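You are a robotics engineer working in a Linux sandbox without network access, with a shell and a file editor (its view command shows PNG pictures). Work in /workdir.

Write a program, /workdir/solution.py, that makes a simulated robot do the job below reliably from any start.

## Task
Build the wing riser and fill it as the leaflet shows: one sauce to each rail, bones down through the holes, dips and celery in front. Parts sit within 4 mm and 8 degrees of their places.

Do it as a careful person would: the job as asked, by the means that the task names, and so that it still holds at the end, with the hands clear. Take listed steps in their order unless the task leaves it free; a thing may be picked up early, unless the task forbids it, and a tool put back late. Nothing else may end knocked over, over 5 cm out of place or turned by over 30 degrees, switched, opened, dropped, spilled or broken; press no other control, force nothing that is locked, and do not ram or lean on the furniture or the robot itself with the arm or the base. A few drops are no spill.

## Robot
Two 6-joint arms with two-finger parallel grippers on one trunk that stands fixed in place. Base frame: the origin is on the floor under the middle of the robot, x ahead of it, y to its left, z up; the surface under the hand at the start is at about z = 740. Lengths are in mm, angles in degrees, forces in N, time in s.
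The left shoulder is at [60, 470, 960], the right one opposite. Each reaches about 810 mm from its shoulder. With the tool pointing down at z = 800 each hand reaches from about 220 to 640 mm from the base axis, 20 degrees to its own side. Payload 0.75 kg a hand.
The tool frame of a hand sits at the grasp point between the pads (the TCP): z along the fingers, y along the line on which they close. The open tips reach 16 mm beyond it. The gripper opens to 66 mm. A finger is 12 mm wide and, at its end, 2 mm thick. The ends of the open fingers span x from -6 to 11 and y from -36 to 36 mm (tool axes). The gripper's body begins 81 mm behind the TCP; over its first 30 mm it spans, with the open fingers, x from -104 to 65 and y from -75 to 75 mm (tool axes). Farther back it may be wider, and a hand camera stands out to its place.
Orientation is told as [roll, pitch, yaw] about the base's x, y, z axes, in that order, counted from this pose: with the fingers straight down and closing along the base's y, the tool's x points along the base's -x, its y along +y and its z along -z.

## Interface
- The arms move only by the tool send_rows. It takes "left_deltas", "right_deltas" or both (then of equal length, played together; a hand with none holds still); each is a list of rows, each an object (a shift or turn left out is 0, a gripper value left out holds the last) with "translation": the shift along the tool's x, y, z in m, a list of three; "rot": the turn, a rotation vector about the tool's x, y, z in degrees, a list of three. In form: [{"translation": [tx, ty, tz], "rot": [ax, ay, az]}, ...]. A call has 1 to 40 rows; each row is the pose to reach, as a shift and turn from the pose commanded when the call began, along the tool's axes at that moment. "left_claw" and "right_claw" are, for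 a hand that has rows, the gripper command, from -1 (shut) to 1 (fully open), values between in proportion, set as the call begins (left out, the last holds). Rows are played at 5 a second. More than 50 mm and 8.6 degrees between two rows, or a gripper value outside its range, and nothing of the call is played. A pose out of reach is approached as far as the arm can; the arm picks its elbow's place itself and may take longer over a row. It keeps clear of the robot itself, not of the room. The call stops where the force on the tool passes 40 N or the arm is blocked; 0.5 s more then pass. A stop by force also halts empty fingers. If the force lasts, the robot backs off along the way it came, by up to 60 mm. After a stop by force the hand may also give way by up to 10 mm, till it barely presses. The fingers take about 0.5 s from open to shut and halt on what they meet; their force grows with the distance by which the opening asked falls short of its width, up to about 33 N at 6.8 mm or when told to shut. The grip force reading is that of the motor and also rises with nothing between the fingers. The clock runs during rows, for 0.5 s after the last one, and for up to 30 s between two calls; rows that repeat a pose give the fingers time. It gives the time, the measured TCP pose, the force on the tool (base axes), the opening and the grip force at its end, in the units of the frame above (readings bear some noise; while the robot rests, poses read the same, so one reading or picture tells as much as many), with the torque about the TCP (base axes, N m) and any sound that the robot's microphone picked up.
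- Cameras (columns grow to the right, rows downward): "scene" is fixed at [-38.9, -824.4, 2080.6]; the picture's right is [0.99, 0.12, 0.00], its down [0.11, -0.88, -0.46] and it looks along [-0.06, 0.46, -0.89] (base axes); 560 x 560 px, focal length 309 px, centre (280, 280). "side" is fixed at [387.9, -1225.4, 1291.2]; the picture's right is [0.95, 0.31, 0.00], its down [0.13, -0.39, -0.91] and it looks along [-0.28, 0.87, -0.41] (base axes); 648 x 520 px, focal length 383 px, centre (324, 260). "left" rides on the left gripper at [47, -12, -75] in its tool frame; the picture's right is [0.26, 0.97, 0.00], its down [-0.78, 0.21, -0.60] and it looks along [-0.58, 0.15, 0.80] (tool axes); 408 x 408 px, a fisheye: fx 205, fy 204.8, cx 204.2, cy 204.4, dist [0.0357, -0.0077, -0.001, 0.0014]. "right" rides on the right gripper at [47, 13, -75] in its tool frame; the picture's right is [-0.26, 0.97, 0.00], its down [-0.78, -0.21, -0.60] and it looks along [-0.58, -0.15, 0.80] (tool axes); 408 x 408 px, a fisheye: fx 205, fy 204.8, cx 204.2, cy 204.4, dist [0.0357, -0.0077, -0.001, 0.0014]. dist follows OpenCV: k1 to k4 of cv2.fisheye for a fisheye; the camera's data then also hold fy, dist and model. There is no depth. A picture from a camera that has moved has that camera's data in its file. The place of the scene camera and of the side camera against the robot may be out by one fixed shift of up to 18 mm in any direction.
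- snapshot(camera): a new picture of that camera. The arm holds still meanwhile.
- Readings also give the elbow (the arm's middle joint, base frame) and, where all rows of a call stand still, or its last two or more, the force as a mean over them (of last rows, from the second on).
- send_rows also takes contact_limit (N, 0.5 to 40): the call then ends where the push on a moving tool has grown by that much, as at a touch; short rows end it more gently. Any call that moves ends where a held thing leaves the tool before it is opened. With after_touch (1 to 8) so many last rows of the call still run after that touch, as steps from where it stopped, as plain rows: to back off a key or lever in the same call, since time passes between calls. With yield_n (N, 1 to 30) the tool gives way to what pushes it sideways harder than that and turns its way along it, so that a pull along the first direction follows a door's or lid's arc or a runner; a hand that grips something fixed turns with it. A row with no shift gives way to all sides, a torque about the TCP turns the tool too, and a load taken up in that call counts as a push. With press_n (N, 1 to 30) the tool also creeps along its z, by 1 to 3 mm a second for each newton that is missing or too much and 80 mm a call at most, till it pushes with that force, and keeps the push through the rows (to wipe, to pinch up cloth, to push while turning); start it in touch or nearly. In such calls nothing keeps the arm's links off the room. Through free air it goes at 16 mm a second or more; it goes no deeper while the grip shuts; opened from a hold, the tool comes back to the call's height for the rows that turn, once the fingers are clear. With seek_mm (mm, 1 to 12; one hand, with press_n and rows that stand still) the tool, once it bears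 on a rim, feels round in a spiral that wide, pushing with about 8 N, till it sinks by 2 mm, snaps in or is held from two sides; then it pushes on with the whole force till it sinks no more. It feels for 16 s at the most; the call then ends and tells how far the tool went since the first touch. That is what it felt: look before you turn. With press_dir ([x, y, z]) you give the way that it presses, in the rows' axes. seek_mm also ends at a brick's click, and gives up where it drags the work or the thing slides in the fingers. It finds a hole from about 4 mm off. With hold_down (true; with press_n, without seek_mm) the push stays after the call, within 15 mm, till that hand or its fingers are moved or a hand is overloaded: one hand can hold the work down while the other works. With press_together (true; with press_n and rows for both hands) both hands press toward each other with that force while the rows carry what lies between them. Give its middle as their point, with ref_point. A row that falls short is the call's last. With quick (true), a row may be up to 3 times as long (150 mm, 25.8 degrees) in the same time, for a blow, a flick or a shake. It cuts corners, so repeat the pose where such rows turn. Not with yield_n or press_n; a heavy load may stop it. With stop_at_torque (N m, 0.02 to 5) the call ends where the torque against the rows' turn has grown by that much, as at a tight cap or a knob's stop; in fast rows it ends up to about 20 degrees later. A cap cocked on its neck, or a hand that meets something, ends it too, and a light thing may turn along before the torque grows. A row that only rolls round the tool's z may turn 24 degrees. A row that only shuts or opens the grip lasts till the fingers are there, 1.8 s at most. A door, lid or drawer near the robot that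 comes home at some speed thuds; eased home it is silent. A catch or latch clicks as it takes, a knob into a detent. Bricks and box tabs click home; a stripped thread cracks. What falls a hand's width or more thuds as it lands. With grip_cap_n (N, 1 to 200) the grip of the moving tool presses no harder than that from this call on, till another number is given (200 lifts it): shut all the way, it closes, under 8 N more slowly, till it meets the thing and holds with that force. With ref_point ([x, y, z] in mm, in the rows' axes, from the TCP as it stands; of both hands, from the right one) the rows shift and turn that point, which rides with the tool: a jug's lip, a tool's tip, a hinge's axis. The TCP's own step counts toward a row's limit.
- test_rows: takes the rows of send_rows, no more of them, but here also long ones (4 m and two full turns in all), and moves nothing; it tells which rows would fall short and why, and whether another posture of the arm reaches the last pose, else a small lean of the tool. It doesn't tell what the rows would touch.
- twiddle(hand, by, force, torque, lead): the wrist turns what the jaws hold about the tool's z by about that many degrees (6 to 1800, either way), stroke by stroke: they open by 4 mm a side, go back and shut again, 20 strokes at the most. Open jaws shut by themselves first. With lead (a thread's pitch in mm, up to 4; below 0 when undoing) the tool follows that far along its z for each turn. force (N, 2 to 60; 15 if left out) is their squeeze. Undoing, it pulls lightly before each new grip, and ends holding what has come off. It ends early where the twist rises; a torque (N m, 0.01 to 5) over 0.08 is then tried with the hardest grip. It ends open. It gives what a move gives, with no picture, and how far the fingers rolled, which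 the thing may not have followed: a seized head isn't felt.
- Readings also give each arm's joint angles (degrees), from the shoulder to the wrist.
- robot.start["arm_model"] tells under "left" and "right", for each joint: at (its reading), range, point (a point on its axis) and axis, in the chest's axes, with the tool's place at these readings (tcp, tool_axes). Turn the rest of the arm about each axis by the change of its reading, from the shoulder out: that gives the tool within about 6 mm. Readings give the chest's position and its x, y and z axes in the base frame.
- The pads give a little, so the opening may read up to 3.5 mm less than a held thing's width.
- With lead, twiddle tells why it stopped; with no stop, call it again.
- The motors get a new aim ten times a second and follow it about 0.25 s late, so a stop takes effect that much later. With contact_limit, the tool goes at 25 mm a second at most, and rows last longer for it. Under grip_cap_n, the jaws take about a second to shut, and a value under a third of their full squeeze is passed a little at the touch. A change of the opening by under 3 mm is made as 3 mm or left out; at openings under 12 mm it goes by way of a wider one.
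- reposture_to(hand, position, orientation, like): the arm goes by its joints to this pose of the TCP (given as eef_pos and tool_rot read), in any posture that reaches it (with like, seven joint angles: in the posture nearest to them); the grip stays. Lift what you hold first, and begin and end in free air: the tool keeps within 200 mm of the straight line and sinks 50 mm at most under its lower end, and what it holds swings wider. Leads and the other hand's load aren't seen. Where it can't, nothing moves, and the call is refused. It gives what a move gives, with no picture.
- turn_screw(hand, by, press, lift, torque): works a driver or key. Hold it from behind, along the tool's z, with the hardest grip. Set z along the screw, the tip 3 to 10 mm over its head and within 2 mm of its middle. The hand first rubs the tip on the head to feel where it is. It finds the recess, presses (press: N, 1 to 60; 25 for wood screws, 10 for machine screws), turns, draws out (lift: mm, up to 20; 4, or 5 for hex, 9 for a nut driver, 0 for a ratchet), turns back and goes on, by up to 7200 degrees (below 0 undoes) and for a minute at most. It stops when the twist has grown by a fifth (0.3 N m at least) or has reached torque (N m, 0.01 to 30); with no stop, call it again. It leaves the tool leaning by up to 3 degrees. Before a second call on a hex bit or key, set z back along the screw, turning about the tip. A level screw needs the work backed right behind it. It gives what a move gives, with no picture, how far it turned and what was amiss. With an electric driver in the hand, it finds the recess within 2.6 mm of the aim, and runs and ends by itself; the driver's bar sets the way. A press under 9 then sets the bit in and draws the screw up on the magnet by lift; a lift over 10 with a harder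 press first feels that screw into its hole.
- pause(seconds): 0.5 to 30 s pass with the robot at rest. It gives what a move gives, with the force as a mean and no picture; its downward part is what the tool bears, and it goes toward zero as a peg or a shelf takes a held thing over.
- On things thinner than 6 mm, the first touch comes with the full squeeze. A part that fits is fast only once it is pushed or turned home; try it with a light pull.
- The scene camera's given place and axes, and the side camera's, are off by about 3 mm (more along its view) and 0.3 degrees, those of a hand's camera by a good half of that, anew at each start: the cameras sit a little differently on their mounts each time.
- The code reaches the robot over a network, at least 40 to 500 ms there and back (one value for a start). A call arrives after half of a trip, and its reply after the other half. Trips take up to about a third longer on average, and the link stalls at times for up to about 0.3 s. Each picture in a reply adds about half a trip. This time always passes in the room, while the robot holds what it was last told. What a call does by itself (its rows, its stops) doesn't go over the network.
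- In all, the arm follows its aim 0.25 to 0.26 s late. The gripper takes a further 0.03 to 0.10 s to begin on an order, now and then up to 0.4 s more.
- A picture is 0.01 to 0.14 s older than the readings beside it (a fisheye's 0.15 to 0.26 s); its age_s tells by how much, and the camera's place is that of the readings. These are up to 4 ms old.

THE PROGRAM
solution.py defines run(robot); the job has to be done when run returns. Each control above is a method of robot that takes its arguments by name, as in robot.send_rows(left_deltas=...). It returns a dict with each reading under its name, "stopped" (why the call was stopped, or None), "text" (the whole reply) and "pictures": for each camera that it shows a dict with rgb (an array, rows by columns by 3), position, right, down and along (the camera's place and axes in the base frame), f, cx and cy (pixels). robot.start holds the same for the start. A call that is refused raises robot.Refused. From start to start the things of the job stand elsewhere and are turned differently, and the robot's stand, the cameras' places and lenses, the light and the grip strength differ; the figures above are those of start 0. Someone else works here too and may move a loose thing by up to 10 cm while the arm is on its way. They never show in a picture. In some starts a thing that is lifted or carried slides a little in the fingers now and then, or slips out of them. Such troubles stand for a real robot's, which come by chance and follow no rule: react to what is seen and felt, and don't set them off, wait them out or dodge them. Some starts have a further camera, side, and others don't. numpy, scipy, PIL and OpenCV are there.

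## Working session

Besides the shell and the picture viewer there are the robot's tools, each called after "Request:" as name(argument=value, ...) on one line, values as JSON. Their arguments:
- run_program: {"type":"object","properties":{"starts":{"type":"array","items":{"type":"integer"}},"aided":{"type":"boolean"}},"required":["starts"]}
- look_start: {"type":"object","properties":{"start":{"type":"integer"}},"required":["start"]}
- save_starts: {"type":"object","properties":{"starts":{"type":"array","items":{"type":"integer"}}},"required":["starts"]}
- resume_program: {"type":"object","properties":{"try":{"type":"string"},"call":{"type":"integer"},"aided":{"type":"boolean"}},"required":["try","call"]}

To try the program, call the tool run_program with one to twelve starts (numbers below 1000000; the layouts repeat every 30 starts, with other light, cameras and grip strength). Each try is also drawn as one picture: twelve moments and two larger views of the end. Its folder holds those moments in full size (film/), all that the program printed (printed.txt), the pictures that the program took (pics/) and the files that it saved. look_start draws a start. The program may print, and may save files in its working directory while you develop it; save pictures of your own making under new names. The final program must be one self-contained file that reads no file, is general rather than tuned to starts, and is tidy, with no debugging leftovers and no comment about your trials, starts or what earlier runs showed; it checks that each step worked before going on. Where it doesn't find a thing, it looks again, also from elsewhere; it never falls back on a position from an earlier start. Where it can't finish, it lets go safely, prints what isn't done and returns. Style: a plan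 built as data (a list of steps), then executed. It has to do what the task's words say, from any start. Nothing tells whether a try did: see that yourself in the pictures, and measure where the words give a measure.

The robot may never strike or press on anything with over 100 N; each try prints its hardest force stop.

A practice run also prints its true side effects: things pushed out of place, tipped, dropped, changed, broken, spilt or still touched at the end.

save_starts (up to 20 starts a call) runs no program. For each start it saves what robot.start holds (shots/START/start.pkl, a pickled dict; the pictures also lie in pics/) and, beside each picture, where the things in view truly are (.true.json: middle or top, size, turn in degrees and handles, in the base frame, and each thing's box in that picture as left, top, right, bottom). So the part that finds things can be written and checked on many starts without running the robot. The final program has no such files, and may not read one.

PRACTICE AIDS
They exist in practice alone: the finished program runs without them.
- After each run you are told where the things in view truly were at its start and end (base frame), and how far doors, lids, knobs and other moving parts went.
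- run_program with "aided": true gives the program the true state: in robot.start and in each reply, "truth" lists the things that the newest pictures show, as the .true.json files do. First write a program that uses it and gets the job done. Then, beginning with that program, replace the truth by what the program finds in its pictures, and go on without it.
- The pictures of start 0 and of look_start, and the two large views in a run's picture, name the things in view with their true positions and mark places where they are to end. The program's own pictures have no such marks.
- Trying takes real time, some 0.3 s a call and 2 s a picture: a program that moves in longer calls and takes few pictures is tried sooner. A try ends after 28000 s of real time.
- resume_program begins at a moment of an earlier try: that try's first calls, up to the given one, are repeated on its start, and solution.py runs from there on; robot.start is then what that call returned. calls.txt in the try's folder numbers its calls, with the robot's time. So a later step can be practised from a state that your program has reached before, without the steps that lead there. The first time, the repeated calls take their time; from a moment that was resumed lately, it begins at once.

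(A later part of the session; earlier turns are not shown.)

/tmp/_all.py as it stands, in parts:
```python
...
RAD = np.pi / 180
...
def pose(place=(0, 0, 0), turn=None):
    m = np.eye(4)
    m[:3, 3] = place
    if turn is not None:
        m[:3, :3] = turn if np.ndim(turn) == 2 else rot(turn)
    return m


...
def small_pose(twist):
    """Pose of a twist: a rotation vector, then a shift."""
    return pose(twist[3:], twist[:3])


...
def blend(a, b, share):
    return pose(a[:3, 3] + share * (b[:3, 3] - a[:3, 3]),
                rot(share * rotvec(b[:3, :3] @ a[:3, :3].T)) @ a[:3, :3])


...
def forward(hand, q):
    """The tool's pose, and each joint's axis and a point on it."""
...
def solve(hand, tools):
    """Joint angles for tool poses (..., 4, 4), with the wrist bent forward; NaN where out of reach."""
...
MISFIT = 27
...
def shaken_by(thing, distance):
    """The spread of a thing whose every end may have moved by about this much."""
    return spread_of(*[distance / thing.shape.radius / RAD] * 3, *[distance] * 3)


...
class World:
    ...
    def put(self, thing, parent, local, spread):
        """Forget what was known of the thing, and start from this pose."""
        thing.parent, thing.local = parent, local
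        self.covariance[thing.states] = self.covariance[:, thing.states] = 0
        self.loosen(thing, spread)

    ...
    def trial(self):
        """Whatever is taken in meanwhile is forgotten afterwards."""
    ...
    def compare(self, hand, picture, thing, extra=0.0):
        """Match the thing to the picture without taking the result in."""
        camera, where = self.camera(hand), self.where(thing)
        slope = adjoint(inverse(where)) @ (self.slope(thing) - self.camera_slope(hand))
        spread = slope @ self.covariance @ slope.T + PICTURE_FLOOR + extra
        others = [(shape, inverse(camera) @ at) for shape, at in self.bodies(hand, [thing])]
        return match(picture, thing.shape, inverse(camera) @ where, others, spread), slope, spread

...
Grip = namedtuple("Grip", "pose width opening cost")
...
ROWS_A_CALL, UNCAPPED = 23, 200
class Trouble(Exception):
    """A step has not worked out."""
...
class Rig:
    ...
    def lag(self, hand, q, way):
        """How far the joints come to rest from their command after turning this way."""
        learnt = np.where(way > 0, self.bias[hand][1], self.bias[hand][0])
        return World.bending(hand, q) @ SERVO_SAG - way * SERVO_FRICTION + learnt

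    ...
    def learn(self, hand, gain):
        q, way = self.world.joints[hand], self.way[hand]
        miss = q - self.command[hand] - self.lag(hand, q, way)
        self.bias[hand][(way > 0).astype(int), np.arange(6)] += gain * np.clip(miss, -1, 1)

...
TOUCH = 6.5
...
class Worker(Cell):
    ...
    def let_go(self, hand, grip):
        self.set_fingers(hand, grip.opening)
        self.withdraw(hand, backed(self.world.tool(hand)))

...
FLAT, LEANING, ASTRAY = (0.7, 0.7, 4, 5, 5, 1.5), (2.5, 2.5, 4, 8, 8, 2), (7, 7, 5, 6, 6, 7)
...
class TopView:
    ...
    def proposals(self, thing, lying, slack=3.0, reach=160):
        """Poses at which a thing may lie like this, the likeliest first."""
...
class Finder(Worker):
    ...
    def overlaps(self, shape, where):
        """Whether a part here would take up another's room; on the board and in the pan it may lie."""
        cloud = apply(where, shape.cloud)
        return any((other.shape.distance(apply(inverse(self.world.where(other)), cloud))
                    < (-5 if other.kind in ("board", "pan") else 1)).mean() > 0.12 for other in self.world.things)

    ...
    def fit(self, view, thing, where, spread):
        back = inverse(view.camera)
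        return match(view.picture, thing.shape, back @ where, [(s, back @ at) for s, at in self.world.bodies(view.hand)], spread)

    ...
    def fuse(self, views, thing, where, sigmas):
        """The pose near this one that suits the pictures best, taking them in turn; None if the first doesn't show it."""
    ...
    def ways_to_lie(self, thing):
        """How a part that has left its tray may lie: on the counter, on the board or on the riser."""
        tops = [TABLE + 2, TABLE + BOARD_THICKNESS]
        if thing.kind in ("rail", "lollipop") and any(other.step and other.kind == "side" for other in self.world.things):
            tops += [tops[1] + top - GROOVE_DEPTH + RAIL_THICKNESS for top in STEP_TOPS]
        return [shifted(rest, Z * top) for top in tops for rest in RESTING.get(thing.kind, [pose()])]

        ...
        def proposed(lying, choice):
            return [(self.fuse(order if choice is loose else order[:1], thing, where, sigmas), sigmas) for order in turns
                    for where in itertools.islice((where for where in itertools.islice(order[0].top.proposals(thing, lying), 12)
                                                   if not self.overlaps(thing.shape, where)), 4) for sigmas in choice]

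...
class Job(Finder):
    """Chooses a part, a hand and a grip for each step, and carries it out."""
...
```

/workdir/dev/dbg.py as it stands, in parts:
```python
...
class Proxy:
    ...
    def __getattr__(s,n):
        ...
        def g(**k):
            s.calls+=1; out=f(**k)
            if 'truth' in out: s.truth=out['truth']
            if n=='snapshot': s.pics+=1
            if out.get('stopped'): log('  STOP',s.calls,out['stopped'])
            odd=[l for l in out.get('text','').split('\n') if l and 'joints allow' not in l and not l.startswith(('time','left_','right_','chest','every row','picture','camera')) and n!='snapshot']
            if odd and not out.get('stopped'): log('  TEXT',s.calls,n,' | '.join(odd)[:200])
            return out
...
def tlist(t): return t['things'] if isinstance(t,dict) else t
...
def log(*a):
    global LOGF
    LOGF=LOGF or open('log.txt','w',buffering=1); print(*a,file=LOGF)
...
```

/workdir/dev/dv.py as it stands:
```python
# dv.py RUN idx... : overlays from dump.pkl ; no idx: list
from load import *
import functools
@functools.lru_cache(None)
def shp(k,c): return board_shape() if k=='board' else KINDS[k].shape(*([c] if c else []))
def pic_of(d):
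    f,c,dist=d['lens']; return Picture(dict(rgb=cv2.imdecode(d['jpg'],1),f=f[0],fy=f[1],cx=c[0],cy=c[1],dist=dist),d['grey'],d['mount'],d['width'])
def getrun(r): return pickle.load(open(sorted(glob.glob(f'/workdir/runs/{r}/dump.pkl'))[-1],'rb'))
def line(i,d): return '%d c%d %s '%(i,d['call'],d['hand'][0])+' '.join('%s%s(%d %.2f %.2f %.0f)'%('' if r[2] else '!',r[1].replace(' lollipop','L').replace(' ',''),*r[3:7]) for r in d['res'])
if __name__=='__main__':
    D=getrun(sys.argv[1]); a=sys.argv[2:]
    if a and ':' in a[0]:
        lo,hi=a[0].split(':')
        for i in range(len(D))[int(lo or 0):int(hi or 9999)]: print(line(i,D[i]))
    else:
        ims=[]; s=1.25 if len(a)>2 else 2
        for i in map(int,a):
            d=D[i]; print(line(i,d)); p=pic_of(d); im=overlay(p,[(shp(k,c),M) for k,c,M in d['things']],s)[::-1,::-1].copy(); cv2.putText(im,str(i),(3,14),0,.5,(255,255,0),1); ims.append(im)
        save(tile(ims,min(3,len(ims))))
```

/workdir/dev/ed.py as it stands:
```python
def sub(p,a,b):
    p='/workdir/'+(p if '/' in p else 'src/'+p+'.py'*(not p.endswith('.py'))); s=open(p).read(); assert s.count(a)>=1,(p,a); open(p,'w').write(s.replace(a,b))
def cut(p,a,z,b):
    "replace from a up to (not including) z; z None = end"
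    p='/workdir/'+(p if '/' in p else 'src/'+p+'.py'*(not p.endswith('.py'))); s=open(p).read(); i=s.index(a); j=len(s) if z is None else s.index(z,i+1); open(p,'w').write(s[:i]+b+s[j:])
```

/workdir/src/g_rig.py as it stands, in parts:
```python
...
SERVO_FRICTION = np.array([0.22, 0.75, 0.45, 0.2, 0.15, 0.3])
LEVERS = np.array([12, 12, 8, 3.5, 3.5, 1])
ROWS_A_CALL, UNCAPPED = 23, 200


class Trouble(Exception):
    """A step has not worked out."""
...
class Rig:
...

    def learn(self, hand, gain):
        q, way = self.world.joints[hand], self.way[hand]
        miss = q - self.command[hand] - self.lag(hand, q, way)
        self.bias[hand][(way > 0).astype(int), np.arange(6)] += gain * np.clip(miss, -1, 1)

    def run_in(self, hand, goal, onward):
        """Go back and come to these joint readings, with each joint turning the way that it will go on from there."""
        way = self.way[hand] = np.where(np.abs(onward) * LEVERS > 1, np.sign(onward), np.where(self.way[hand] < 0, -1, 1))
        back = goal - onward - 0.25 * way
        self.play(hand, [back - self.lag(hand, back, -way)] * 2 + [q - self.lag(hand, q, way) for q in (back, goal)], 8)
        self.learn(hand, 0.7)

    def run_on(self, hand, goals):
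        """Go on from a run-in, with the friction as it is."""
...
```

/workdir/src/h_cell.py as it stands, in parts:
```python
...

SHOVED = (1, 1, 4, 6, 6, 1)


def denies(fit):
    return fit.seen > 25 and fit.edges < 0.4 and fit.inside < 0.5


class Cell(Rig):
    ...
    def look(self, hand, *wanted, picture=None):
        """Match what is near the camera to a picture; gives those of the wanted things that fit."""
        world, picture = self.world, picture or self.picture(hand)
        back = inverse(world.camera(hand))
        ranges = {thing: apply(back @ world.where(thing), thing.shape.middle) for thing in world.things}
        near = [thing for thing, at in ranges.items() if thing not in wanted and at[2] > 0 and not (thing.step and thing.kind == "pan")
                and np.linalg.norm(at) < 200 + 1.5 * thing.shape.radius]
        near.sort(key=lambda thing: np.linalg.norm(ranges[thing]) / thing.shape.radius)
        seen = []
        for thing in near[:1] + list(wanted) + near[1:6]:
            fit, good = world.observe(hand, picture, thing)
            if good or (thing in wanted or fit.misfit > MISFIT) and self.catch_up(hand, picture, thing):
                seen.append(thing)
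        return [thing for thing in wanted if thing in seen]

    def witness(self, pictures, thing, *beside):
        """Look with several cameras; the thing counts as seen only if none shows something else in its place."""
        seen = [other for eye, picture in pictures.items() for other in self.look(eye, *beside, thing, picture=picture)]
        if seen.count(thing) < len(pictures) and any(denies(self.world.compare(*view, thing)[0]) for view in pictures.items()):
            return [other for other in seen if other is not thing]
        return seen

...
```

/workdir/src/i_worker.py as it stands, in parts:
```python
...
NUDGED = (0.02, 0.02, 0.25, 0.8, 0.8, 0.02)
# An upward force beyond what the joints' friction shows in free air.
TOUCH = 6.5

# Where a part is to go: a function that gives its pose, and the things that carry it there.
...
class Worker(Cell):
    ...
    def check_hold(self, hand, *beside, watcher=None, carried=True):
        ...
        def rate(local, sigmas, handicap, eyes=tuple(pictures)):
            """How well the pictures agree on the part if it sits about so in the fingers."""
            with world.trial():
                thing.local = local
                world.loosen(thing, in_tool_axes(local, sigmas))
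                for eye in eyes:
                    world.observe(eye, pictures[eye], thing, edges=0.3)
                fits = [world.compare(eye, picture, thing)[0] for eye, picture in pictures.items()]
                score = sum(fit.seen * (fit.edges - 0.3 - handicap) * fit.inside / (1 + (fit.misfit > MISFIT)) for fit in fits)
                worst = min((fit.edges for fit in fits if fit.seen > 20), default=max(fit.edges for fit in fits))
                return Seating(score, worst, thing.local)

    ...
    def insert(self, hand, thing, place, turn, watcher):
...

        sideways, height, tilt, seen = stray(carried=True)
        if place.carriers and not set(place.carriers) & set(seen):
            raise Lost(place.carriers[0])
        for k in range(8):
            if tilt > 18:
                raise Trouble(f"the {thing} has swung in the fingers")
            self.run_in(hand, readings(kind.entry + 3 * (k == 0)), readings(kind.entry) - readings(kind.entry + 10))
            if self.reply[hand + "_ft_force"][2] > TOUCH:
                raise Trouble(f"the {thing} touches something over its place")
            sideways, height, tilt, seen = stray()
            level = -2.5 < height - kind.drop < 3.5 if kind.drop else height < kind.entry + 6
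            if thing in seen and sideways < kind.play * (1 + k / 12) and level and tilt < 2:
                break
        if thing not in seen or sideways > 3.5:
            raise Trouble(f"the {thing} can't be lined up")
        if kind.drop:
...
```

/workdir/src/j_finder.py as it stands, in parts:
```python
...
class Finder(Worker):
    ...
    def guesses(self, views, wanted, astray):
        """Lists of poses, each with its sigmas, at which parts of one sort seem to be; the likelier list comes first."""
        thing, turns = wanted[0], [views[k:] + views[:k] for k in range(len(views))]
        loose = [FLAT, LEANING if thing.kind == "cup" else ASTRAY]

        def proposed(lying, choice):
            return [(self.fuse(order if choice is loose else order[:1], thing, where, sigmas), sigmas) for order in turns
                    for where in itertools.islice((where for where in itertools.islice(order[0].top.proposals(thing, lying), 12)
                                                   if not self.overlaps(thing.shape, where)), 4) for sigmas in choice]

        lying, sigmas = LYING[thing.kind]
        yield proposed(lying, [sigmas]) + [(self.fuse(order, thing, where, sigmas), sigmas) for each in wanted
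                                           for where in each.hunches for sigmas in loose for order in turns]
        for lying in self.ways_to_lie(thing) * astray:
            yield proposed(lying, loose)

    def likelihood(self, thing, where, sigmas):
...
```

```bash
cd /workdir/dev; python3 - <<'E'
from ed import *
cut('g_rig','    def learn(self','    def run_in','''    def learn(self, hand, gain):
        """Take in how far the joints have missed in free air, as far as that shows at the tool."""
        q, way = self.world.joints[hand], self.way[hand]
        tool, axes, points = forward(hand, q)
        slope = np.c_[4 * axes, np.cross(axes, tool[:3, 3] - points) * RAD]
        miss = np.linalg.solve(slope @ slope.T + np.eye(6) / 2, slope @ slope.T @ (q - self.command[hand] - self.lag(hand, q, way)))
        self.bias[hand][(way > 0).astype(int), np.arange(6)] += gain * np.clip(miss, -1, 1) * (not self.touches(hand))
        self.bias[hand] = np.clip(self.bias[hand], -MOST_BIAS, MOST_BIAS)

    def touches(self, hand):
        return self.reply[hand + "_ft_force"][2] > TOUCH

''')
sub('g_rig','LEVERS = np','MOST_BIAS = np.array([0.7, 1.4, 1.7, 1.0, 1.0, 1.2])\nLEVERS = np')
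sub('g_rig','ROWS_A_CALL, UNCAPPED = 23, 200\n',"ROWS_A_CALL, UNCAPPED = 23, 200\n# An upward force beyond what the joints' friction shows in free air.\nTOUCH = 6.5\n")
sub('i_worker',"# An upward force beyond what the joints' friction shows in free air.\nTOUCH = 6.5\n","")
sub('i_worker','if self.reply[hand + "_ft_force"][2] > TOUCH:','if self.touches(hand):')
sub('h_cell','''        for thing in near[:1] + list(wanted) + near[1:6]:
''','''        for thing in near[:1] + list(wanted) + near[1:6]:
            if thing.kind == "side" and thing.parent is None:
                self.check_ends(hand, picture, thing)
''')
sub('h_cell','''    def witness(self''','''    def check_ends(self, hand, picture, side):
        """From afar a side looks much alike either way round; turn its pose if this picture clearly suits that better."""
        world = self.world
        same = world.compare(hand, picture, side, shaken_by(side, 3))[0]
        with world.trial():
            side.local = where = side.local @ END_FOR_END
            other = world.compare(hand, picture, side, shaken_by(side, 3))[0]
        if other.edges > 0.8 and merit(other) > 1.3 * merit(same) + 10:
            world.put(side, None, where @ small_pose(other.twist), shaken_by(side, 2))
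            raise Trouble("a side stands the other way round")

    def witness(self''')
sub('h_cell','''SHOVED = (1, 1, 4, 6, 6, 1)
''','''SHOVED = (1, 1, 4, 6, 6, 1)
END_FOR_END = pose(turn=Z * 180)


def merit(fit, handicap=0.0):
    return fit.seen * (fit.edges - 0.3 - handicap) * fit.inside / (1 + (fit.misfit > MISFIT))
''')
sub('i_worker','score = sum(fit.seen * (fit.edges - 0.3 - handicap) * fit.inside / (1 + (fit.misfit > MISFIT)) for fit in fits)','score = sum(merit(fit, handicap) for fit in fits)')
sub('j_finder','''            return [(self.fuse(order if choice is loose else order[:1], thing, where, sigmas), sigmas) for order in turns
                    for where in itertools.islice((where for where in itertools.islice(order[0].top.proposals(thing, lying), 12)
                                                   if not self.overlaps(thing.shape, where)), 4) for sigmas in choice]
''','''            for order in turns:
                free = (where for where in itertools.islice(order[0].top.proposals(thing, lying), 12) if not self.overlaps(thing.shape, where))
                for where, end, sigmas in itertools.product(itertools.islice(free, 4), ends, choice):
                    yield self.fuse(order if choice is loose else order[:1], thing, where @ end, sigmas), sigmas
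''')
sub('j_finder','''        loose = [FLAT, LEANING if thing.kind == "cup" else ASTRAY]
''','''        loose = [FLAT, LEANING if thing.kind == "cup" else ASTRAY]
        ends = [pose(), END_FOR_END] if thing.kind == "side" else [pose()]
''')
sub('j_finder','''        yield proposed(lying, [sigmas]) + [(self.fuse(order, thing, where, sigmas), sigmas) for each in wanted
                                           for where in each.hunches for sigmas in loose for order in turns]
        for lying in self.ways_to_lie(thing) * astray:
            yield proposed(lying, loose)
''','''        yield [*proposed(lying, [sigmas]), *((self.fuse(order, thing, where, sigmas), sigmas) for each in wanted
                                             for where in each.hunches for sigmas in loose for order in turns)]
        for lying in self.ways_to_lie(thing) * astray:
            yield list(proposed(lying, loose))
''')
E
python3 /tmp/sr.py side 031_start209 031_start197; awk '/STEP 18 /{p=1} p' ../runs/031_start226/log.txt | cut -c1-210 | awk '!/STOP/ || n++<6' | head -80
```

```text
031_start209 12s [] [([479.5, 471.1, 744.2], -1), ([479.0, 428.6, 745.4], -1)]
    5 27 right [(183, 481.0, 473.0), (180, 483.0, 471.0), (178, 482.0, 471.0)] reversed [(114, 480.0, 434.0), (108, 480.0, 434.0), (106, 482.0, 429.0)]
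    6 10 right [(140, 481.0, 433.0), (123, 482.0, 430.0), (85, 479.0, 424.0)] reversed [(114, 480.0, 434.0), (108, 480.0, 434.0), (106, 482.0, 429.0)]
031_start197 12s [] [([474.8, 473.0, 743.0], -1), ([474.1, 429.8, 745.2], -1)]
    5 22 right [(179, 474.0, 473.0), (179, 473.0, 471.0), (178, 473.0, 473.0)] reversed [(107, 474.0, 430.0), (98, 473.0, 434.0), (97, 473.0, 434.0)]
    6 9 right [(148, 474.0, 429.0), (146, 473.0, 432.0), (142, 473.0, 433.0)] reversed [(107, 474.0, 430.0), (98, 473.0, 434.0), (97, 473.0, 434.0)]
#59 c1354 p517 t1790 cpu339 STEP 18 celery None
  #60 c1354 p517 t1790 TROUBLE no hand can bring the celery to its place
  #61 c1368 p521 t1821 searched 1s [('celery', [2.0, -0.0, 176.0, 618.0, -294.0, 739.0])] missing []
#62 c1370 p521 t1824 cpu358 STEP 18 celery None
  c1370 p521 t1824 pick r cost 4.0 lean 0 at [ 3.5  0.  23. ] w18.0
    c1385 p524 t1870 took w15.0 f8.0 local [-0.   0.2  0.   0.6  0.   0.6]
  #63 c1388 p525 t1871 put r cost 0.0 tilt 0
    c1395 p527 t1884 hold seen 1 of 2
    c1398 p529 t1887 hold seen 1 of 2
    c1398 p529 t1887 over w off [-0.3 -0.4  4.9] rot [ 0.3 -1.5 -0.2] w15.0 F[ 1. -0.  2.]
    c1405 p531 t1896 free off [-0.6 -1.   0. ] rot [ 0.  -7.6  0.4] w27.9 F[-0. -0. -2.]
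  c1405 p531 t1896 pick r cost 3.1 lean 40 at [17.9  0.  15. ] w18.0
    c1429 p536 t1928 took w19.5 f5.2 local [-0.   0.4 -0.   3.2 -0.   2.8]
  #64 c1431 p536 t1930 TROUBLE the celery is not where it was
  #65 c1448 p540 t1947 searched 1s [('celery', [0.0, -0.0, 146.0, 401.0, -310.0, 742.0])] missing []
#66 c1450 p540 t1950 cpu401 STEP 18 celery None
  c1450 p540 t1950 pick r cost 3.3 lean 40 at [25.7  0.  16.2] w18.0
    c1476 p545 t1980 took w15.6 f5.3 local [ 0.  -0.9 -0.  -7.3  0.   3.5]
  STOP 1478 stopped in row 5 (right hand): the held thing left the tool; the commanded pose is now the measured one
  #67 c1479 p545 t1984 TROUBLE the right arm was stopped: stopped in row 5 (right hand): the held thing left the tool; the commanded pose is now the measured one
  #68 c1496 p549 t2002 searched 1s [('celery', [-0.0, 0.0, 146.0, 430.0, -297.0, 745.0])] missing []
#69 c1498 p549 t2005 cpu407 STEP 18 celery None
  c1498 p549 t2005 pick r cost 3.3 lean 40 at [-25.7   0.   16.2] w18.0
  STOP 1519 stopped in row 1 (right hand): the force on the tool passed its limit at 42 N (the readings are from after the stop); the commanded pose is now the measured one
  TEXT 1520 reposture_to stops so far: 1, the hardest at 42 N
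  #70 c1520 p553 t2030 TROUBLE the right arm was stopped: stopped in row 1 (right hand): the force on the tool passed its limit at 42 N (the readings are from after the stop); the commanded pose is now the meas
  TEXT 1521 send_rows stops so far: 1, the hardest at 42 N
  TEXT 1523 send_rows stops so far: 1, the hardest at 42 N
#71 c1523 p553 t2034 cpu412 STEP 18 celery None
  c1523 p553 t2034 pick r cost 3.3 lean 40 at [25.7 -0.  16.2] w18.0
  TEXT 1524 send_rows stops so far: 1, the hardest at 42 N
  TEXT 1526 send_rows stops so far: 1, the hardest at 42 N
  TEXT 1527 send_rows stops so far: 1, the hardest at 42 N
    c1528 p554 t2046 caught up celery
  TEXT 1529 send_rows stops so far: 1, the hardest at 42 N
  TEXT 1530 send_rows stops so far: 1, the hardest at 42 N
  TEXT 1531 send_rows stops so far: 1, the hardest at 42 N
  TEXT 1532 send_rows stops so far: 1, the hardest at 42 N
  TEXT 1533 send_rows stops so far: 1, the hardest at 42 N
  TEXT 1535 send_rows stops so far: 1, the hardest at 42 N
  TEXT 1536 send_rows stops so far: 1, the hardest at 42 N
  TEXT 1537 send_rows stops so far: 1, the hardest at 42 N
  TEXT 1538 send_rows stops so far: 1, the hardest at 42 N
  TEXT 1539 send_rows stops so far: 1, the hardest at 42 N
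    c1540 p556 t2058 caught up celery
  TEXT 1541 send_rows stops so far: 1, the hardest at 42 N
  TEXT 1542 send_rows stops so far: 1, the hardest at 42 N
  TEXT 1543 send_rows stops so far: 1, the hardest at 42 N
  TEXT 1544 send_rows stops so far: 1, the hardest at 42 N
  TEXT 1545 send_rows stops so far: 1, the hardest at 42 N
    c1545 p556 t2064 took w18.3 f4.4 local [-0.   0.6 -0.  -1.8 -0.  -2.5]
  TEXT 1547 send_rows stops so far: 1, the hardest at 42 N
  #72 c1548 p557 t2066 over cost 2.7 at [-8.9  0.  15. ]
  TEXT 1550 send_rows stops so far: 1, the hardest at 42 N
  TEXT 1551 send_rows stops so far: 1, the hardest at 42 N
  TEXT 1553 send_rows stops so far: 1, the hardest at 42 N
  TEXT 1555 send_rows stops so far: 1, the hardest at 42 N
  TEXT 1557 send_rows stops so far: 1, the hardest at 42 N
  TEXT 1559 send_rows stops so far: 1, the hardest at 42 N
  TEXT 1561 send_rows stops so far: 1, the hardest at 42 N
  TEXT 1562 send_rows stops so far: 1, the hardest at 42 N
  TEXT 1563 send_rows stops so far: 1, the hardest at 42 N
    c1563 p561 t2089 took w17.7 f4.8 local [-0.   0.1 -0.  -1.1  0.   0.6]
    c1563 p561 t2089 let go at w17.7 [493.8  42.6 913.3] F[-2.4, -3.5, 0.7]
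  TEXT 1564 send_rows stops so far: 1, the hardest at 42 N
  TEXT 1566 send_rows stops so far: 1, the hardest at 42 N
  TEXT 1570 send_rows stops so far: 1, the hardest at 42 N
  #73 c1570 p563 t2097 put l cost 0.0 tilt 0
  TEXT 1572 send_rows stops so far: 1, the hardest at 42 N
  TEXT 1573 send_rows stops so far: 1, the hardest at 42 N
  TEXT 1574 send_rows stops so far: 1, the hardest at 42 N
  TEXT 1575 send_rows stops so far: 1, the hardest at 42 N
  TEXT 1577 send_rows stops so far: 1, the hardest at 42 N
  TEXT 1578 send_rows stops so far: 1, the hardest at 42 N
  TEXT 1581 send_rows stops so far: 1, the hardest at 42 N
    c1583 p567 t2122 over w off [ 0.4 -1.5 10.5] rot [-0.6  0.6  0.1] w17.7 F[-2.  2.  2.]
  TEXT 1584 send_rows stops so far: 1, the hardest at 42 N
    c1586 p569 t2124 over w off [ 0.4 -0.5  8.1] rot [-0.4  0.2  0.2] w17.7 F[-1.  2.  2.]
  TEXT 1587 send_rows stops so far: 1, the hardest at 42 N
  TEXT 1589 send_rows stops so far: 1, the hardest at 42 N
```

```bash
cd /workdir/dev; sed -i "s/'joints allow' not in l and/'joints allow' not in l and 'stops so far' not in l and/" dbg.py; python3 dv.py 031_start226 521 523 529 532 535 552 | cut -c1-200
```

```text
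521 c1374 r !board(0 0.00 0.00 0) celery(52 0.63 0.93 2) !side(0 0.00 0.00 0) celery(37 0.95 1.00 3)
523 c1380 r !celery(28 0.21 0.24 1) celery(55 0.71 0.94 13)
529 c1402 r !celery(0 0.00 0.00 0) celery(47 0.70 0.93 2)
532 c1412 r celery(22 0.59 0.83 1)
535 c1423 r celery(26 0.50 0.72 2)
552 c1516 r !board(0 0.00 0.00 0) celery(55 0.98 1.00 3) !celery(0 0.00 0.00 0)
```

View /tmp/v.png

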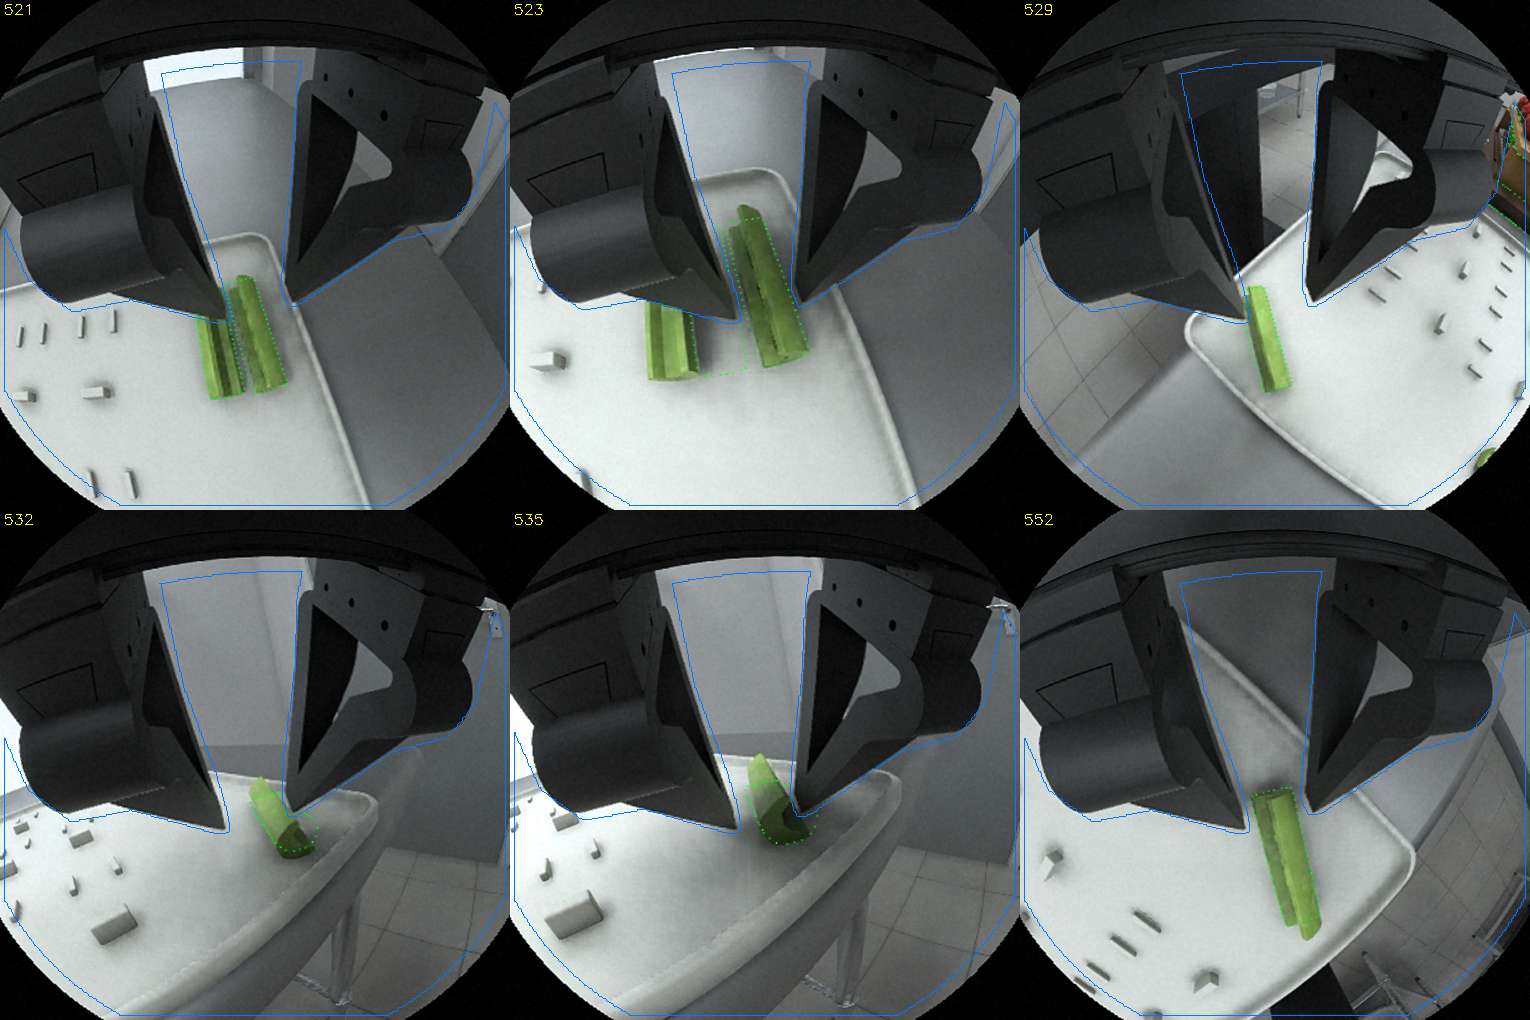

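```bash
cd /workdir/dev; head -12 ../runs/031_start226/log.txt | cut -c1-200; head -7 ../runs/031_start225/log.txt | cut -c1-200; grep -n "RIM_" ../src/b_shapes.py; python3 - <<'E'
from dv import *
for run in ('031_start226','031_start225'):
  D=getrun(run)
  for i in (17,18,19,20,21,22,23):
    t=D[i]['truth']; t=t['things'] if isinstance(t,dict) else t
    print(i,D[i]['call'],[(x['name'][:5],x['centre'],x['yaw']) for x in t if 'lolli' in x['name']][:4])
E
python3 dv.py 031_start226 14 17 18 19 20 22 >/dev/null
```

```text
  #0 c49 p13 t55 searched 15s  missing 14
  #1 c66 p18 t84 searched 7s  missing []
  trays {'rail': [-0.7, 632.4, 420.5], 'lollipop': [-4.1, 583.3, -145.2]}
  c76 p18 t106 pinched at [ 391.5 -253.6  762.5] off [-0.3 -0.   0.1] w3.9 F[3.1, 3.2, -0.1]
    c78 p19 t109 let go at w3.9 [ 361.1 -264.2  763. ] F[5.7, 4.0, 0.7]
  #2 c97 p24 t124 searched 19s  missing []
#3 c99 p24 t148 cpu48 STEP 0 pan None
  c99 p24 t148 pick l cost 1.2 lean 30 at [62.5 -7.7 21.4] w3.0
    c109 p27 t159 took w2.4 f30.3 local [ 0.  -0.  -0.  -0.5  0.   0.8]
  #4 c112 p28 t161 put l cost 0.0 tilt 0
    c122 p32 t181 over w off [-0.3 -0.2 10.8] rot [ 0.2 -0.3  0. ] w2.4 F[ 1.  1. -0.]
    c125 p34 t183 DOWN w off [ 1.1 -0.3  0.3] rot [ 0.5  0.  -0.2] w2.4 F[0. 1. 3.]
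  #0 c49 p13 t62 searched 17s  missing 14
  #1 c66 p18 t98 searched 8s  missing []
  trays {'rail': [-0.2, 634.4, 419.1], 'lollipop': [0.1, 586.9, -137.0]}
  c75 p18 t121 pinched at [ 403.7 -259.4  762.5] off [-0.1  2.1  0.5] w3.7 F[-3.4, -1.5, 0.5]
    c77 p19 t125 let go at w3.7 [ 375.2 -272.7  762.9] F[5.6, 3.2, -2.4]
  #2 c96 p24 t146 searched 18s  missing []
#3 c98 p24 t168 cpu50 STEP 0 pan None
292:RIM_SPOT, RIM_WAY = np.array([-183.5, -122, 9]), heading(203)
17 66 [('buffa', [550.0, -149.0, 760.0], -94.0), ('buffa', [646.0, -216.0, 760.0], -94.0), ('buffa', [454.0, -83.0, 760.0], -94.0), ('barbe', [654.0, -96.0, 760.0], -94.0)]
18 77 [('buffa', [550.0, -150.0, 760.0], -94.0), ('buffa', [646.0, -216.0, 760.0], -94.0), ('buffa', [454.0, -83.0, 760.0], -94.0), ('barbe', [654.0, -97.0, 760.0], -94.0)]
19 85 [('buffa', [515.0, -158.0, 759.0], -90.0), ('buffa', [607.0, -224.0, 759.0], -87.0), ('buffa', [421.0, -91.0, 760.0], -95.0), ('barbe', [619.0, -102.0, 759.0], -94.0)]
20 88 [('buffa', [515.0, -158.0, 759.0], -90.0), ('buffa', [607.0, -224.0, 759.0], -87.0), ('buffa', [421.0, -91.0, 760.0], -95.0), ('barbe', [619.0, -102.0, 759.0], -94.0)]
21 91 [('buffa', [515.0, -158.0, 759.0], -90.0), ('buffa', [607.0, -224.0, 759.0], -87.0), ('buffa', [421.0, -91.0, 760.0], -95.0), ('barbe', [619.0, -102.0, 759.0], -94.0)]
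22 94 [('buffa', [515.0, -158.0, 759.0], -90.0), ('buffa', [607.0, -224.0, 759.0], -87.0), ('buffa', [421.0, -91.0, 760.0], -95.0), ('barbe', [619.0, -102.0, 759.0], -94.0)]
23 97 [('buffa', [515.0, -158.0, 759.0], -90.0), ('buffa', [607.0, -224.0, 759.0], -87.0), ('buffa', [421.0, -91.0, 760.0], -95.0), ('barbe', [619.0, -102.0, 759.0], -94.0)]
17 66 [('buffa', [557.0, -141.0, 760.0], -89.0), ('buffa', [658.0, -199.0, 760.0], -89.0), ('buffa', [456.0, -83.0, 760.0], -89.0), ('barbe', [656.0, -79.0, 760.0], -89.0)]
18 76 [('buffa', [558.0, -141.0, 760.0], -89.0), ('buffa', [659.0, -200.0, 760.0], -88.0), ('buffa', [457.0, -83.0, 760.0], -89.0), ('barbe', [657.0, -79.0, 760.0], -89.0)]
19 84 [('buffa', [531.0, -157.0, 760.0], -89.0), ('buffa', [632.0, -217.0, 760.0], -89.0), ('buffa', [430.0, -99.0, 760.0], -90.0), ('barbe', [630.0, -97.0, 760.0], -89.0)]
20 87 [('buffa', [531.0, -157.0, 760.0], -89.0), ('buffa', [632.0, -217.0, 760.0], -89.0), ('buffa', [430.0, -99.0, 760.0], -90.0), ('barbe', [630.0, -97.0, 760.0], -89.0)]
21 90 [('buffa', [531.0, -157.0, 760.0], -89.0), ('buffa', [632.0, -217.0, 760.0], -89.0), ('buffa', [430.0, -99.0, 760.0], -90.0), ('barbe', [630.0, -97.0, 760.0], -89.0)]
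22 93 [('buffa', [531.0, -157.0, 760.0], -89.0), ('buffa', [632.0, -217.0, 760.0], -89.0), ('buffa', [430.0, -99.0, 760.0], -90.0), ('barbe', [630.0, -97.0, 760.0], -89.0)]
23 96 [('buffa', [531.0, -157.0, 760.0], -89.0), ('buffa', [632.0, -217.0, 760.0], -89.0), ('buffa', [430.0, -99.0, 760.0], -90.0), ('barbe', [630.0, -97.0, 760.0], -89.0)]
```

View /tmp/v.png

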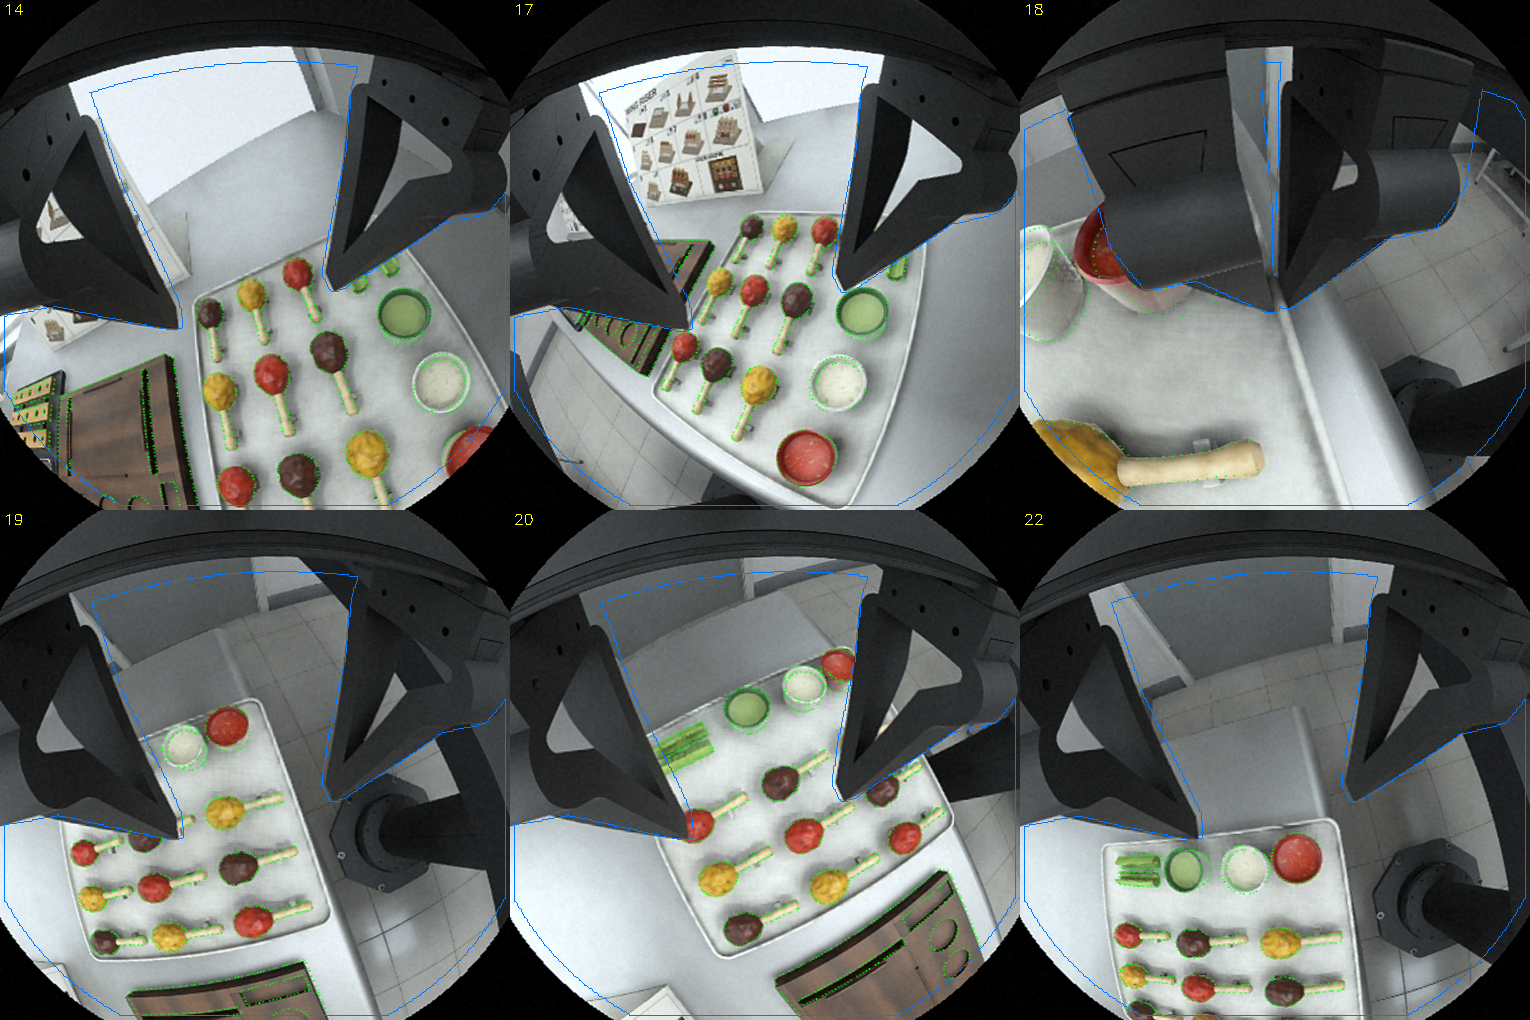

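```bash
cd /workdir/dev; cat x2.py; sed -n 262,294p ../src/b_shapes.py; cat ../runs/028_start16/log.txt | head -40 | cut -c1-200
```

```text
_insp=Job.inspect; INJ=[1]
def insp(s):
    if INJ:
        INJ.pop(); LAST['b']=s.board.local.copy(); s.board.local=s.board.local@pose((30,-45,0),Z*5); log('  injected')
    r=_insp(s); log('  board back',twist_of(inverse(LAST['b'])@s.board.local)); return r
Job.inspect=insp
        x0, x1, y0, y1 = finger_section((near + 2 * far) / 3)
        s.solid((x0, side * (y0 + opening / 2), far), (x1, side * (y1 + opening / 2), near))
    return s.done()


def forearm_shape():
    s = Shape()
    s.solid((-50, -50, -FOREARM), (50, 50, 0), DRUM)
    s.done().cloud = box_surface((-32, -32, -FOREARM), (32, 32, 0), 32)
    return s


def platform_shape():
    """What the arms stand on."""
    s = Shape()
    s.solid((-240, -600, 770), (172, 600, 835))
    for y in (-470, 470):
        s.solid((-10, y - 70, 835), (130, y + 70, 990), DRUM)
    return s.done()


FOREARM_SHAPE, PLATFORM_SHAPE = forearm_shape(), platform_shape()

# The trays and the rests on them, from the counter under the middle rail and under the middle piece of meat.
FIXTURES = {
    "rail": [(tray_shape(bearers=True), pose((-74, 0, 0)))],
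    "lollipop": [(tray_shape(bearers=False), pose((-21, -52, 0)))]
    + [(rests_shape(), pose((x, y, TRAY - TABLE))) for x in (-100, 0, 100) for y in (-60, 0, 60)],
}
# A free spot on the front rim of the food's tray, and the way from the tray's middle to it.
RIM_SPOT, RIM_WAY = np.array([-183.5, -122, 9]), heading(203)


  #0 c49 p13 t78 searched 11s  missing 14
  #1 c66 p18 t112 searched 6s  missing []
  trays {'rail': [-0.5, 631.8, 421.5], 'lollipop': [-5.1, 583.9, -144.3]}
   PEEK before fingers 24 [ 468.9 -466.9 1089.6] [4.3, -0.5, 2.1] [0.0, 0.02, 0.04] [([550.0, -149.0, 760.0], -94.0), ([646.0, -216.0, 760.0], -94.0), ([454.0, -83.0, 760.0], -94.0), ([654.0, -96.0, 7
   PEEK after fingers [ 468.7 -468.  1089.6] [3.9, 0.2, 1.6] [-0.02, 0.09, -0.01] [([550.0, -149.0, 760.0], -94.0), ([646.0, -216.0, 760.0], -94.0), ([454.0, -83.0, 760.0], -94.0), ([654.0, -96.0, 760
   PEEK after glide [ 390.  -249.9  782.6] [0.2, 0.3, 1.0] [0.0, 0.06, 0.04] [([550.0, -149.0, 760.0], -94.0), ([646.0, -216.0, 760.0], -94.0), ([454.0, -83.0, 760.0], -94.0), ([654.0, -96.0, 760.0], 
   PEEK after glide [ 390.2 -249.1  763.1] [-0.1, -0.5, 6.9] [-0.03, -0.03, -0.04] [([550.0, -149.0, 760.0], -94.0), ([646.0, -216.0, 760.0], -94.0), ([454.0, -83.0, 760.0], -94.0), ([654.0, -96.0, 76
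   PEEK before fingers 0 [ 390.2 -249.1  763.1] [-0.1, -0.5, 6.9] [-0.03, -0.03, -0.04] [([550.0, -149.0, 760.0], -94.0), ([646.0, -216.0, 760.0], -94.0), ([454.0, -83.0, 760.0], -94.0), ([654.0, -96.
   PEEK after fingers [ 391.6 -248.8  763. ] [1.3, -0.7, 8.8] [-0.04, -0.07, 0.21] [([550.0, -149.0, 760.0], -94.0), ([646.0, -216.0, 760.0], -94.0), ([454.0, -83.0, 760.0], -94.0), ([654.0, -96.0, 76
  c81 p18 t139 pinched at [ 390.2 -249.5  762.5] off [1.3 0.6 0.5] w3.8 F[1.3, -0.7, 8.8]
   PEEK after glide [ 362.2 -258.5  763.2] [5.7, 2.9, -4.5] [0.06, -0.08, 0.3] [([515.0, -156.0, 759.0], -92.0), ([609.0, -222.0, 759.0], -88.0), ([421.0, -90.0, 760.0], -94.0), ([620.0, -101.0, 760.0
    c84 p19 t146 let go at w4.1 [ 362.2 -258.5  763.2] F[5.7, 2.9, -4.5]
   PEEK before fingers 24 [ 362.2 -258.5  763.2] [5.7, 2.9, -4.5] [0.06, -0.08, 0.3] [([515.0, -156.0, 759.0], -92.0), ([609.0, -222.0, 759.0], -88.0), ([421.0, -90.0, 760.0], -94.0), ([620.0, -101.0,
   PEEK after fingers [ 359.4 -259.5  763. ] [2.8, 1.3, -3.0] [0.01, -0.05, 0.07] [([515.0, -156.0, 759.0], -92.0), ([609.0, -222.0, 759.0], -88.0), ([421.0, -90.0, 760.0], -94.0), ([620.0, -101.0, 76
   PEEK after glide [ 358.6 -258.6  806.7] [0.1, -0.5, -2.6] [0.0, -0.07, 0.04] [([515.0, -156.0, 759.0], -92.0), ([609.0, -222.0, 759.0], -88.0), ([421.0, -90.0, 760.0], -94.0), ([620.0, -101.0, 760.
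Traceback (most recent call last):
  File "solution.py", line 2492, in run
    try: _run(ROBOT)
         ~~~~^^^^^^^
  File "solution.py", line 2379, in run
    job.work()
    ~~~~~~~~^^
  File "solution.py", line 2347, in work
    self.insist(self.take_stock)
    ~~~~~~~~~~~^^^^^^^^^^^^^^^^^
  File "solution.py", line 2285, in insist
    return action(*arguments)
  File "solution.py", line 2339, in take_stock
    self.reach_for_food()
    ~~~~~~~~~~~~~~~~~~~^^
  File "solution.py", line 2504, in rff
    _rff(self)
    ~~~~^^^^^^
  File "solution.py", line 2329, in reach_for_food
    self.find_parts([hand])
    ~~~~~~~~~~~~~~~^^^^^^^^
  File "solution.py", line 2502, in stop
    def stop(*a,**k): raise Exception('done')
                      ^^^^^^^^^^^^^^^^^^^^^^^
Exception: done
```

```bash
cd /workdir/dev; grep -n "def tray_shape" -A14 ../src/b_shapes.py; cat > x3.py <<'E'
_glide=Job.glide
def peek(s,h):
    r=s.robot.snapshot(camera='scene'); t=tlist(ROBOT.truth)
    log('   PEEK',s.world.tool(h)[:3,3],s.reply[h+'_ft_force'],s.reply[h+'_ft_torque'],[(x['centre'],x['yaw']) for x in t if 'lolli' in x['name']][:3])
def glide(s,h,*tools,pace=16.0,free=True):
    if pace!=3: return _glide(s,h,*tools,pace=pace,free=free)
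    a=s.world.tool(h); peek(s,h)
    for k in range(1,13):
        _glide(s,h,blend(a,tools[0],k/12),pace=pace,free=free); peek(s,h)
    s.let_go(h,Grip(None,4,24,0)); raise Exception('done')
Job.glide=glide
E
./mk.sh dbg.py x3.py
```

```text
197:def tray_shape(bearers):
198-    s = Shape()
199-    s.solid((-165, -140, 0), (165, 140, TRAY - TABLE))
200-    for k in (-1, 1):
201-        s.solid((k * 160, -140, 0), (k * 165, 140, 12))
202-        s.solid((-165, k * 135, 0), (165, k * 140, 12))
203-        if bearers:
204-            s.solid((-4, k * 64, 0), (152, k * 72, 12))
205-    return s.done()
206-
207-
208-def rests_shape():
209-    """What a lollipop lies on, in a frame on the tray under its meat, with the bone along -x."""
210-    s = Shape()
211-    s.solid((-53, -8, 0), (-47, 8, 9))
```

Request:
run_program(starts=[226,256], aided=true)

```text
start 226: the program ran to its end; ended at 1823 s after 1377 calls; force stops 1, the hardest at 40 N; side effects: none; picture: runs/032_start226/film.png
truly, at the start (base frame, mm): wing riser board middle [532.0, 116.0, 752.0], turned -90.0 degrees; drip pan middle [468.0, 370.0, 752.0], turned -91.0 degrees; stepped side middle [475.0, 529.0, 802.0], turned -91.0 degrees; stepped side middle [474.0, 485.0, 802.0], turned -91.0 degrees; wing rail middle [574.0, 415.0, 757.0], turned -91.0 degrees; buffalo chicken lollipop middle [550.0, -149.0, 760.0], turned -94.0 degrees; buffalo chicken lollipop middle [646.0, -216.0, 760.0], turned -94.0 degrees; buffalo chicken lollipop middle [454.0, -83.0, 760.0], turned -94.0 degrees; wing rail middle [630.0, 414.0, 757.0], turned -91.0 degrees; barbecue chicken lollipop middle [654.0, -96.0, 760.0], turned -94.0 degrees; barbecue chicken lollipop middle [450.0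, -142.0, 760.0], turned -94.0 degrees; barbecue chicken lollipop middle [546.0, -209.0, 760.0], turned -94.0 degrees; wing rail middle [686.0, 413.0, 757.0], turned -91.0 degrees; lemon chicken lollipop middle [446.0, -202.0, 760.0], turned -94.0 degrees; lemon chicken lollipop middle [554.0, -89.0, 760.0], turned -94.0 degrees; lemon chicken lollipop middle [650.0, -156.0, 760.0], turned -94.0 degrees
truly, at the end (base frame, mm): wing riser board middle [531.0, 116.0, 752.0], turned -90.0 degrees; drip pan middle [572.0, 116.0, 768.0], turned 91.0 degrees; stepped side middle [571.0, 17.0, 806.0], turned -90.0 degrees; stepped side middle [572.0, 213.0, 806.0], turned -90.0 degrees; wing rail middle [526.0, 116.0, 815.0], turned -90.0 degrees; buffalo chicken lollipop middle [526.0, 116.0, 817.0], turned -136.0 degrees; buffalo chicken lollipop middle [527.0, 174.0, 817.0], turned 96.0 degrees; buffalo chicken lollipop middle [526.0, 58.0, 817.0], turned -48.0 degrees; wing rail middle [572.0, 115.0, 835.0], turned -91.0 degrees; barbecue chicken lollipop middle [573.0, 173.0, 837.0], turned -146.0 degrees; barbecue chicken lollipop middle [572.0, 114.0, 837.0], turned 149.0 degrees; barbecue chicken lollipop middle [571.0, 57.0, 837.0], turned -55.0 degrees; wing rail middle [619.0, 115.0, 855.0], turned -90.0 degrees; lemon chicken lollipop middle [619.0, 57.0, 857.0], turned -25.0 degrees; lemon chicken lollipop middle [619.0, 114.0, 857.0], turned 166.0 degrees; lemon chicken lollipop middle [618.0, 174.0, 857.0], turned -86.0 degrees
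The wing riser is built and filled.
c1377 p469 t1823 cpu309 ['0:the right arm was stopped: stopped in row 3 (right hand): the force on', '0:the left arm was stopped: stopped in row 5 (left hand): the held thing', '10:the brown lollipop is not where it was']

start 256: the program ran to its end; ended at 160 s after 106 calls; force stops 0; side effects: none; picture: runs/032_start256/film.png
truly, at the start (base frame, mm): wing riser board middle [532.0, 116.0, 752.0], turned -90.0 degrees; drip pan middle [468.0, 370.0, 752.0], turned -91.0 degrees; stepped side middle [475.0, 529.0, 802.0], turned -91.0 degrees; stepped side middle [474.0, 485.0, 802.0], turned -91.0 degrees; wing rail middle [574.0, 415.0, 757.0], turned -91.0 degrees; buffalo chicken lollipop middle [550.0, -149.0, 760.0], turned -94.0 degrees; buffalo chicken lollipop middle [646.0, -216.0, 760.0], turned -94.0 degrees; buffalo chicken lollipop middle [454.0, -83.0, 760.0], turned -94.0 degrees; wing rail middle [630.0, 414.0, 757.0], turned -91.0 degrees; barbecue chicken lollipop middle [654.0, -96.0, 760.0], turned -94.0 degrees; barbecue chicken lollipop middle [450.0, -142.0, 760.0], turned -94.0 degrees; barbecue chicken lollipop middle [546.0, -209.0, 760.0], turned -94.0 degrees; wing rail middle [686.0, 413.0, 757.0], turned -91.0 degrees; lemon chicken lollipop middle [446.0, -202.0, 760.0], turned -94.0 degrees; lemon chicken lollipop middle [554.0, -89.0, 760.0], turned -94.0 degrees; lemon chicken lollipop middle [650.0, -156.0, 760.0], turned -94.0 degrees
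truly, at the end (base frame, mm): wing riser board middle [532.0, 116.0, 752.0], turned -90.0 degrees; drip pan middle [468.0, 370.0, 752.0], turned -91.0 degrees; stepped side middle [475.0, 529.0, 802.0], turned -91.0 degrees; stepped side middle [474.0, 485.0, 802.0], turned -91.0 degrees; wing rail middle [574.0, 415.0, 757.0], turned -91.0 degrees; buffalo chicken lollipop middle [521.0, -161.0, 759.0], turned -70.0 degrees; buffalo chicken lollipop middle [638.0, -242.0, 757.0], turned 99.0 degrees; buffalo chicken lollipop middle [424.0, -92.0, 760.0], turned -88.0 degrees; wing rail middle [630.0, 414.0, 757.0], turned -91.0 degrees; barbecue chicken lollipop middle [628.0, -107.0, 757.0], turned 4.0 degrees; barbecue chicken lollipop middle [418.0, -151.0, 759.0], turned -92.0 degrees; barbecue chicken lollipop middle [520.0, -223.0, 757.0], turned -59.0 degrees; wing rail middle [686.0, 413.0, 757.0], turned -91.0 degrees; lemon chicken lollipop middle [409.0, -212.0, 759.0], turned -87.0 degrees; lemon chicken lollipop middle [525.0, -99.0, 760.0], turned -85.0 degrees; lemon chicken lollipop middle [624.0, -166.0, 757.0], turned -29.0 degrees
CRASH Exception('done')
c106 p19 t159 cpu25 []
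```

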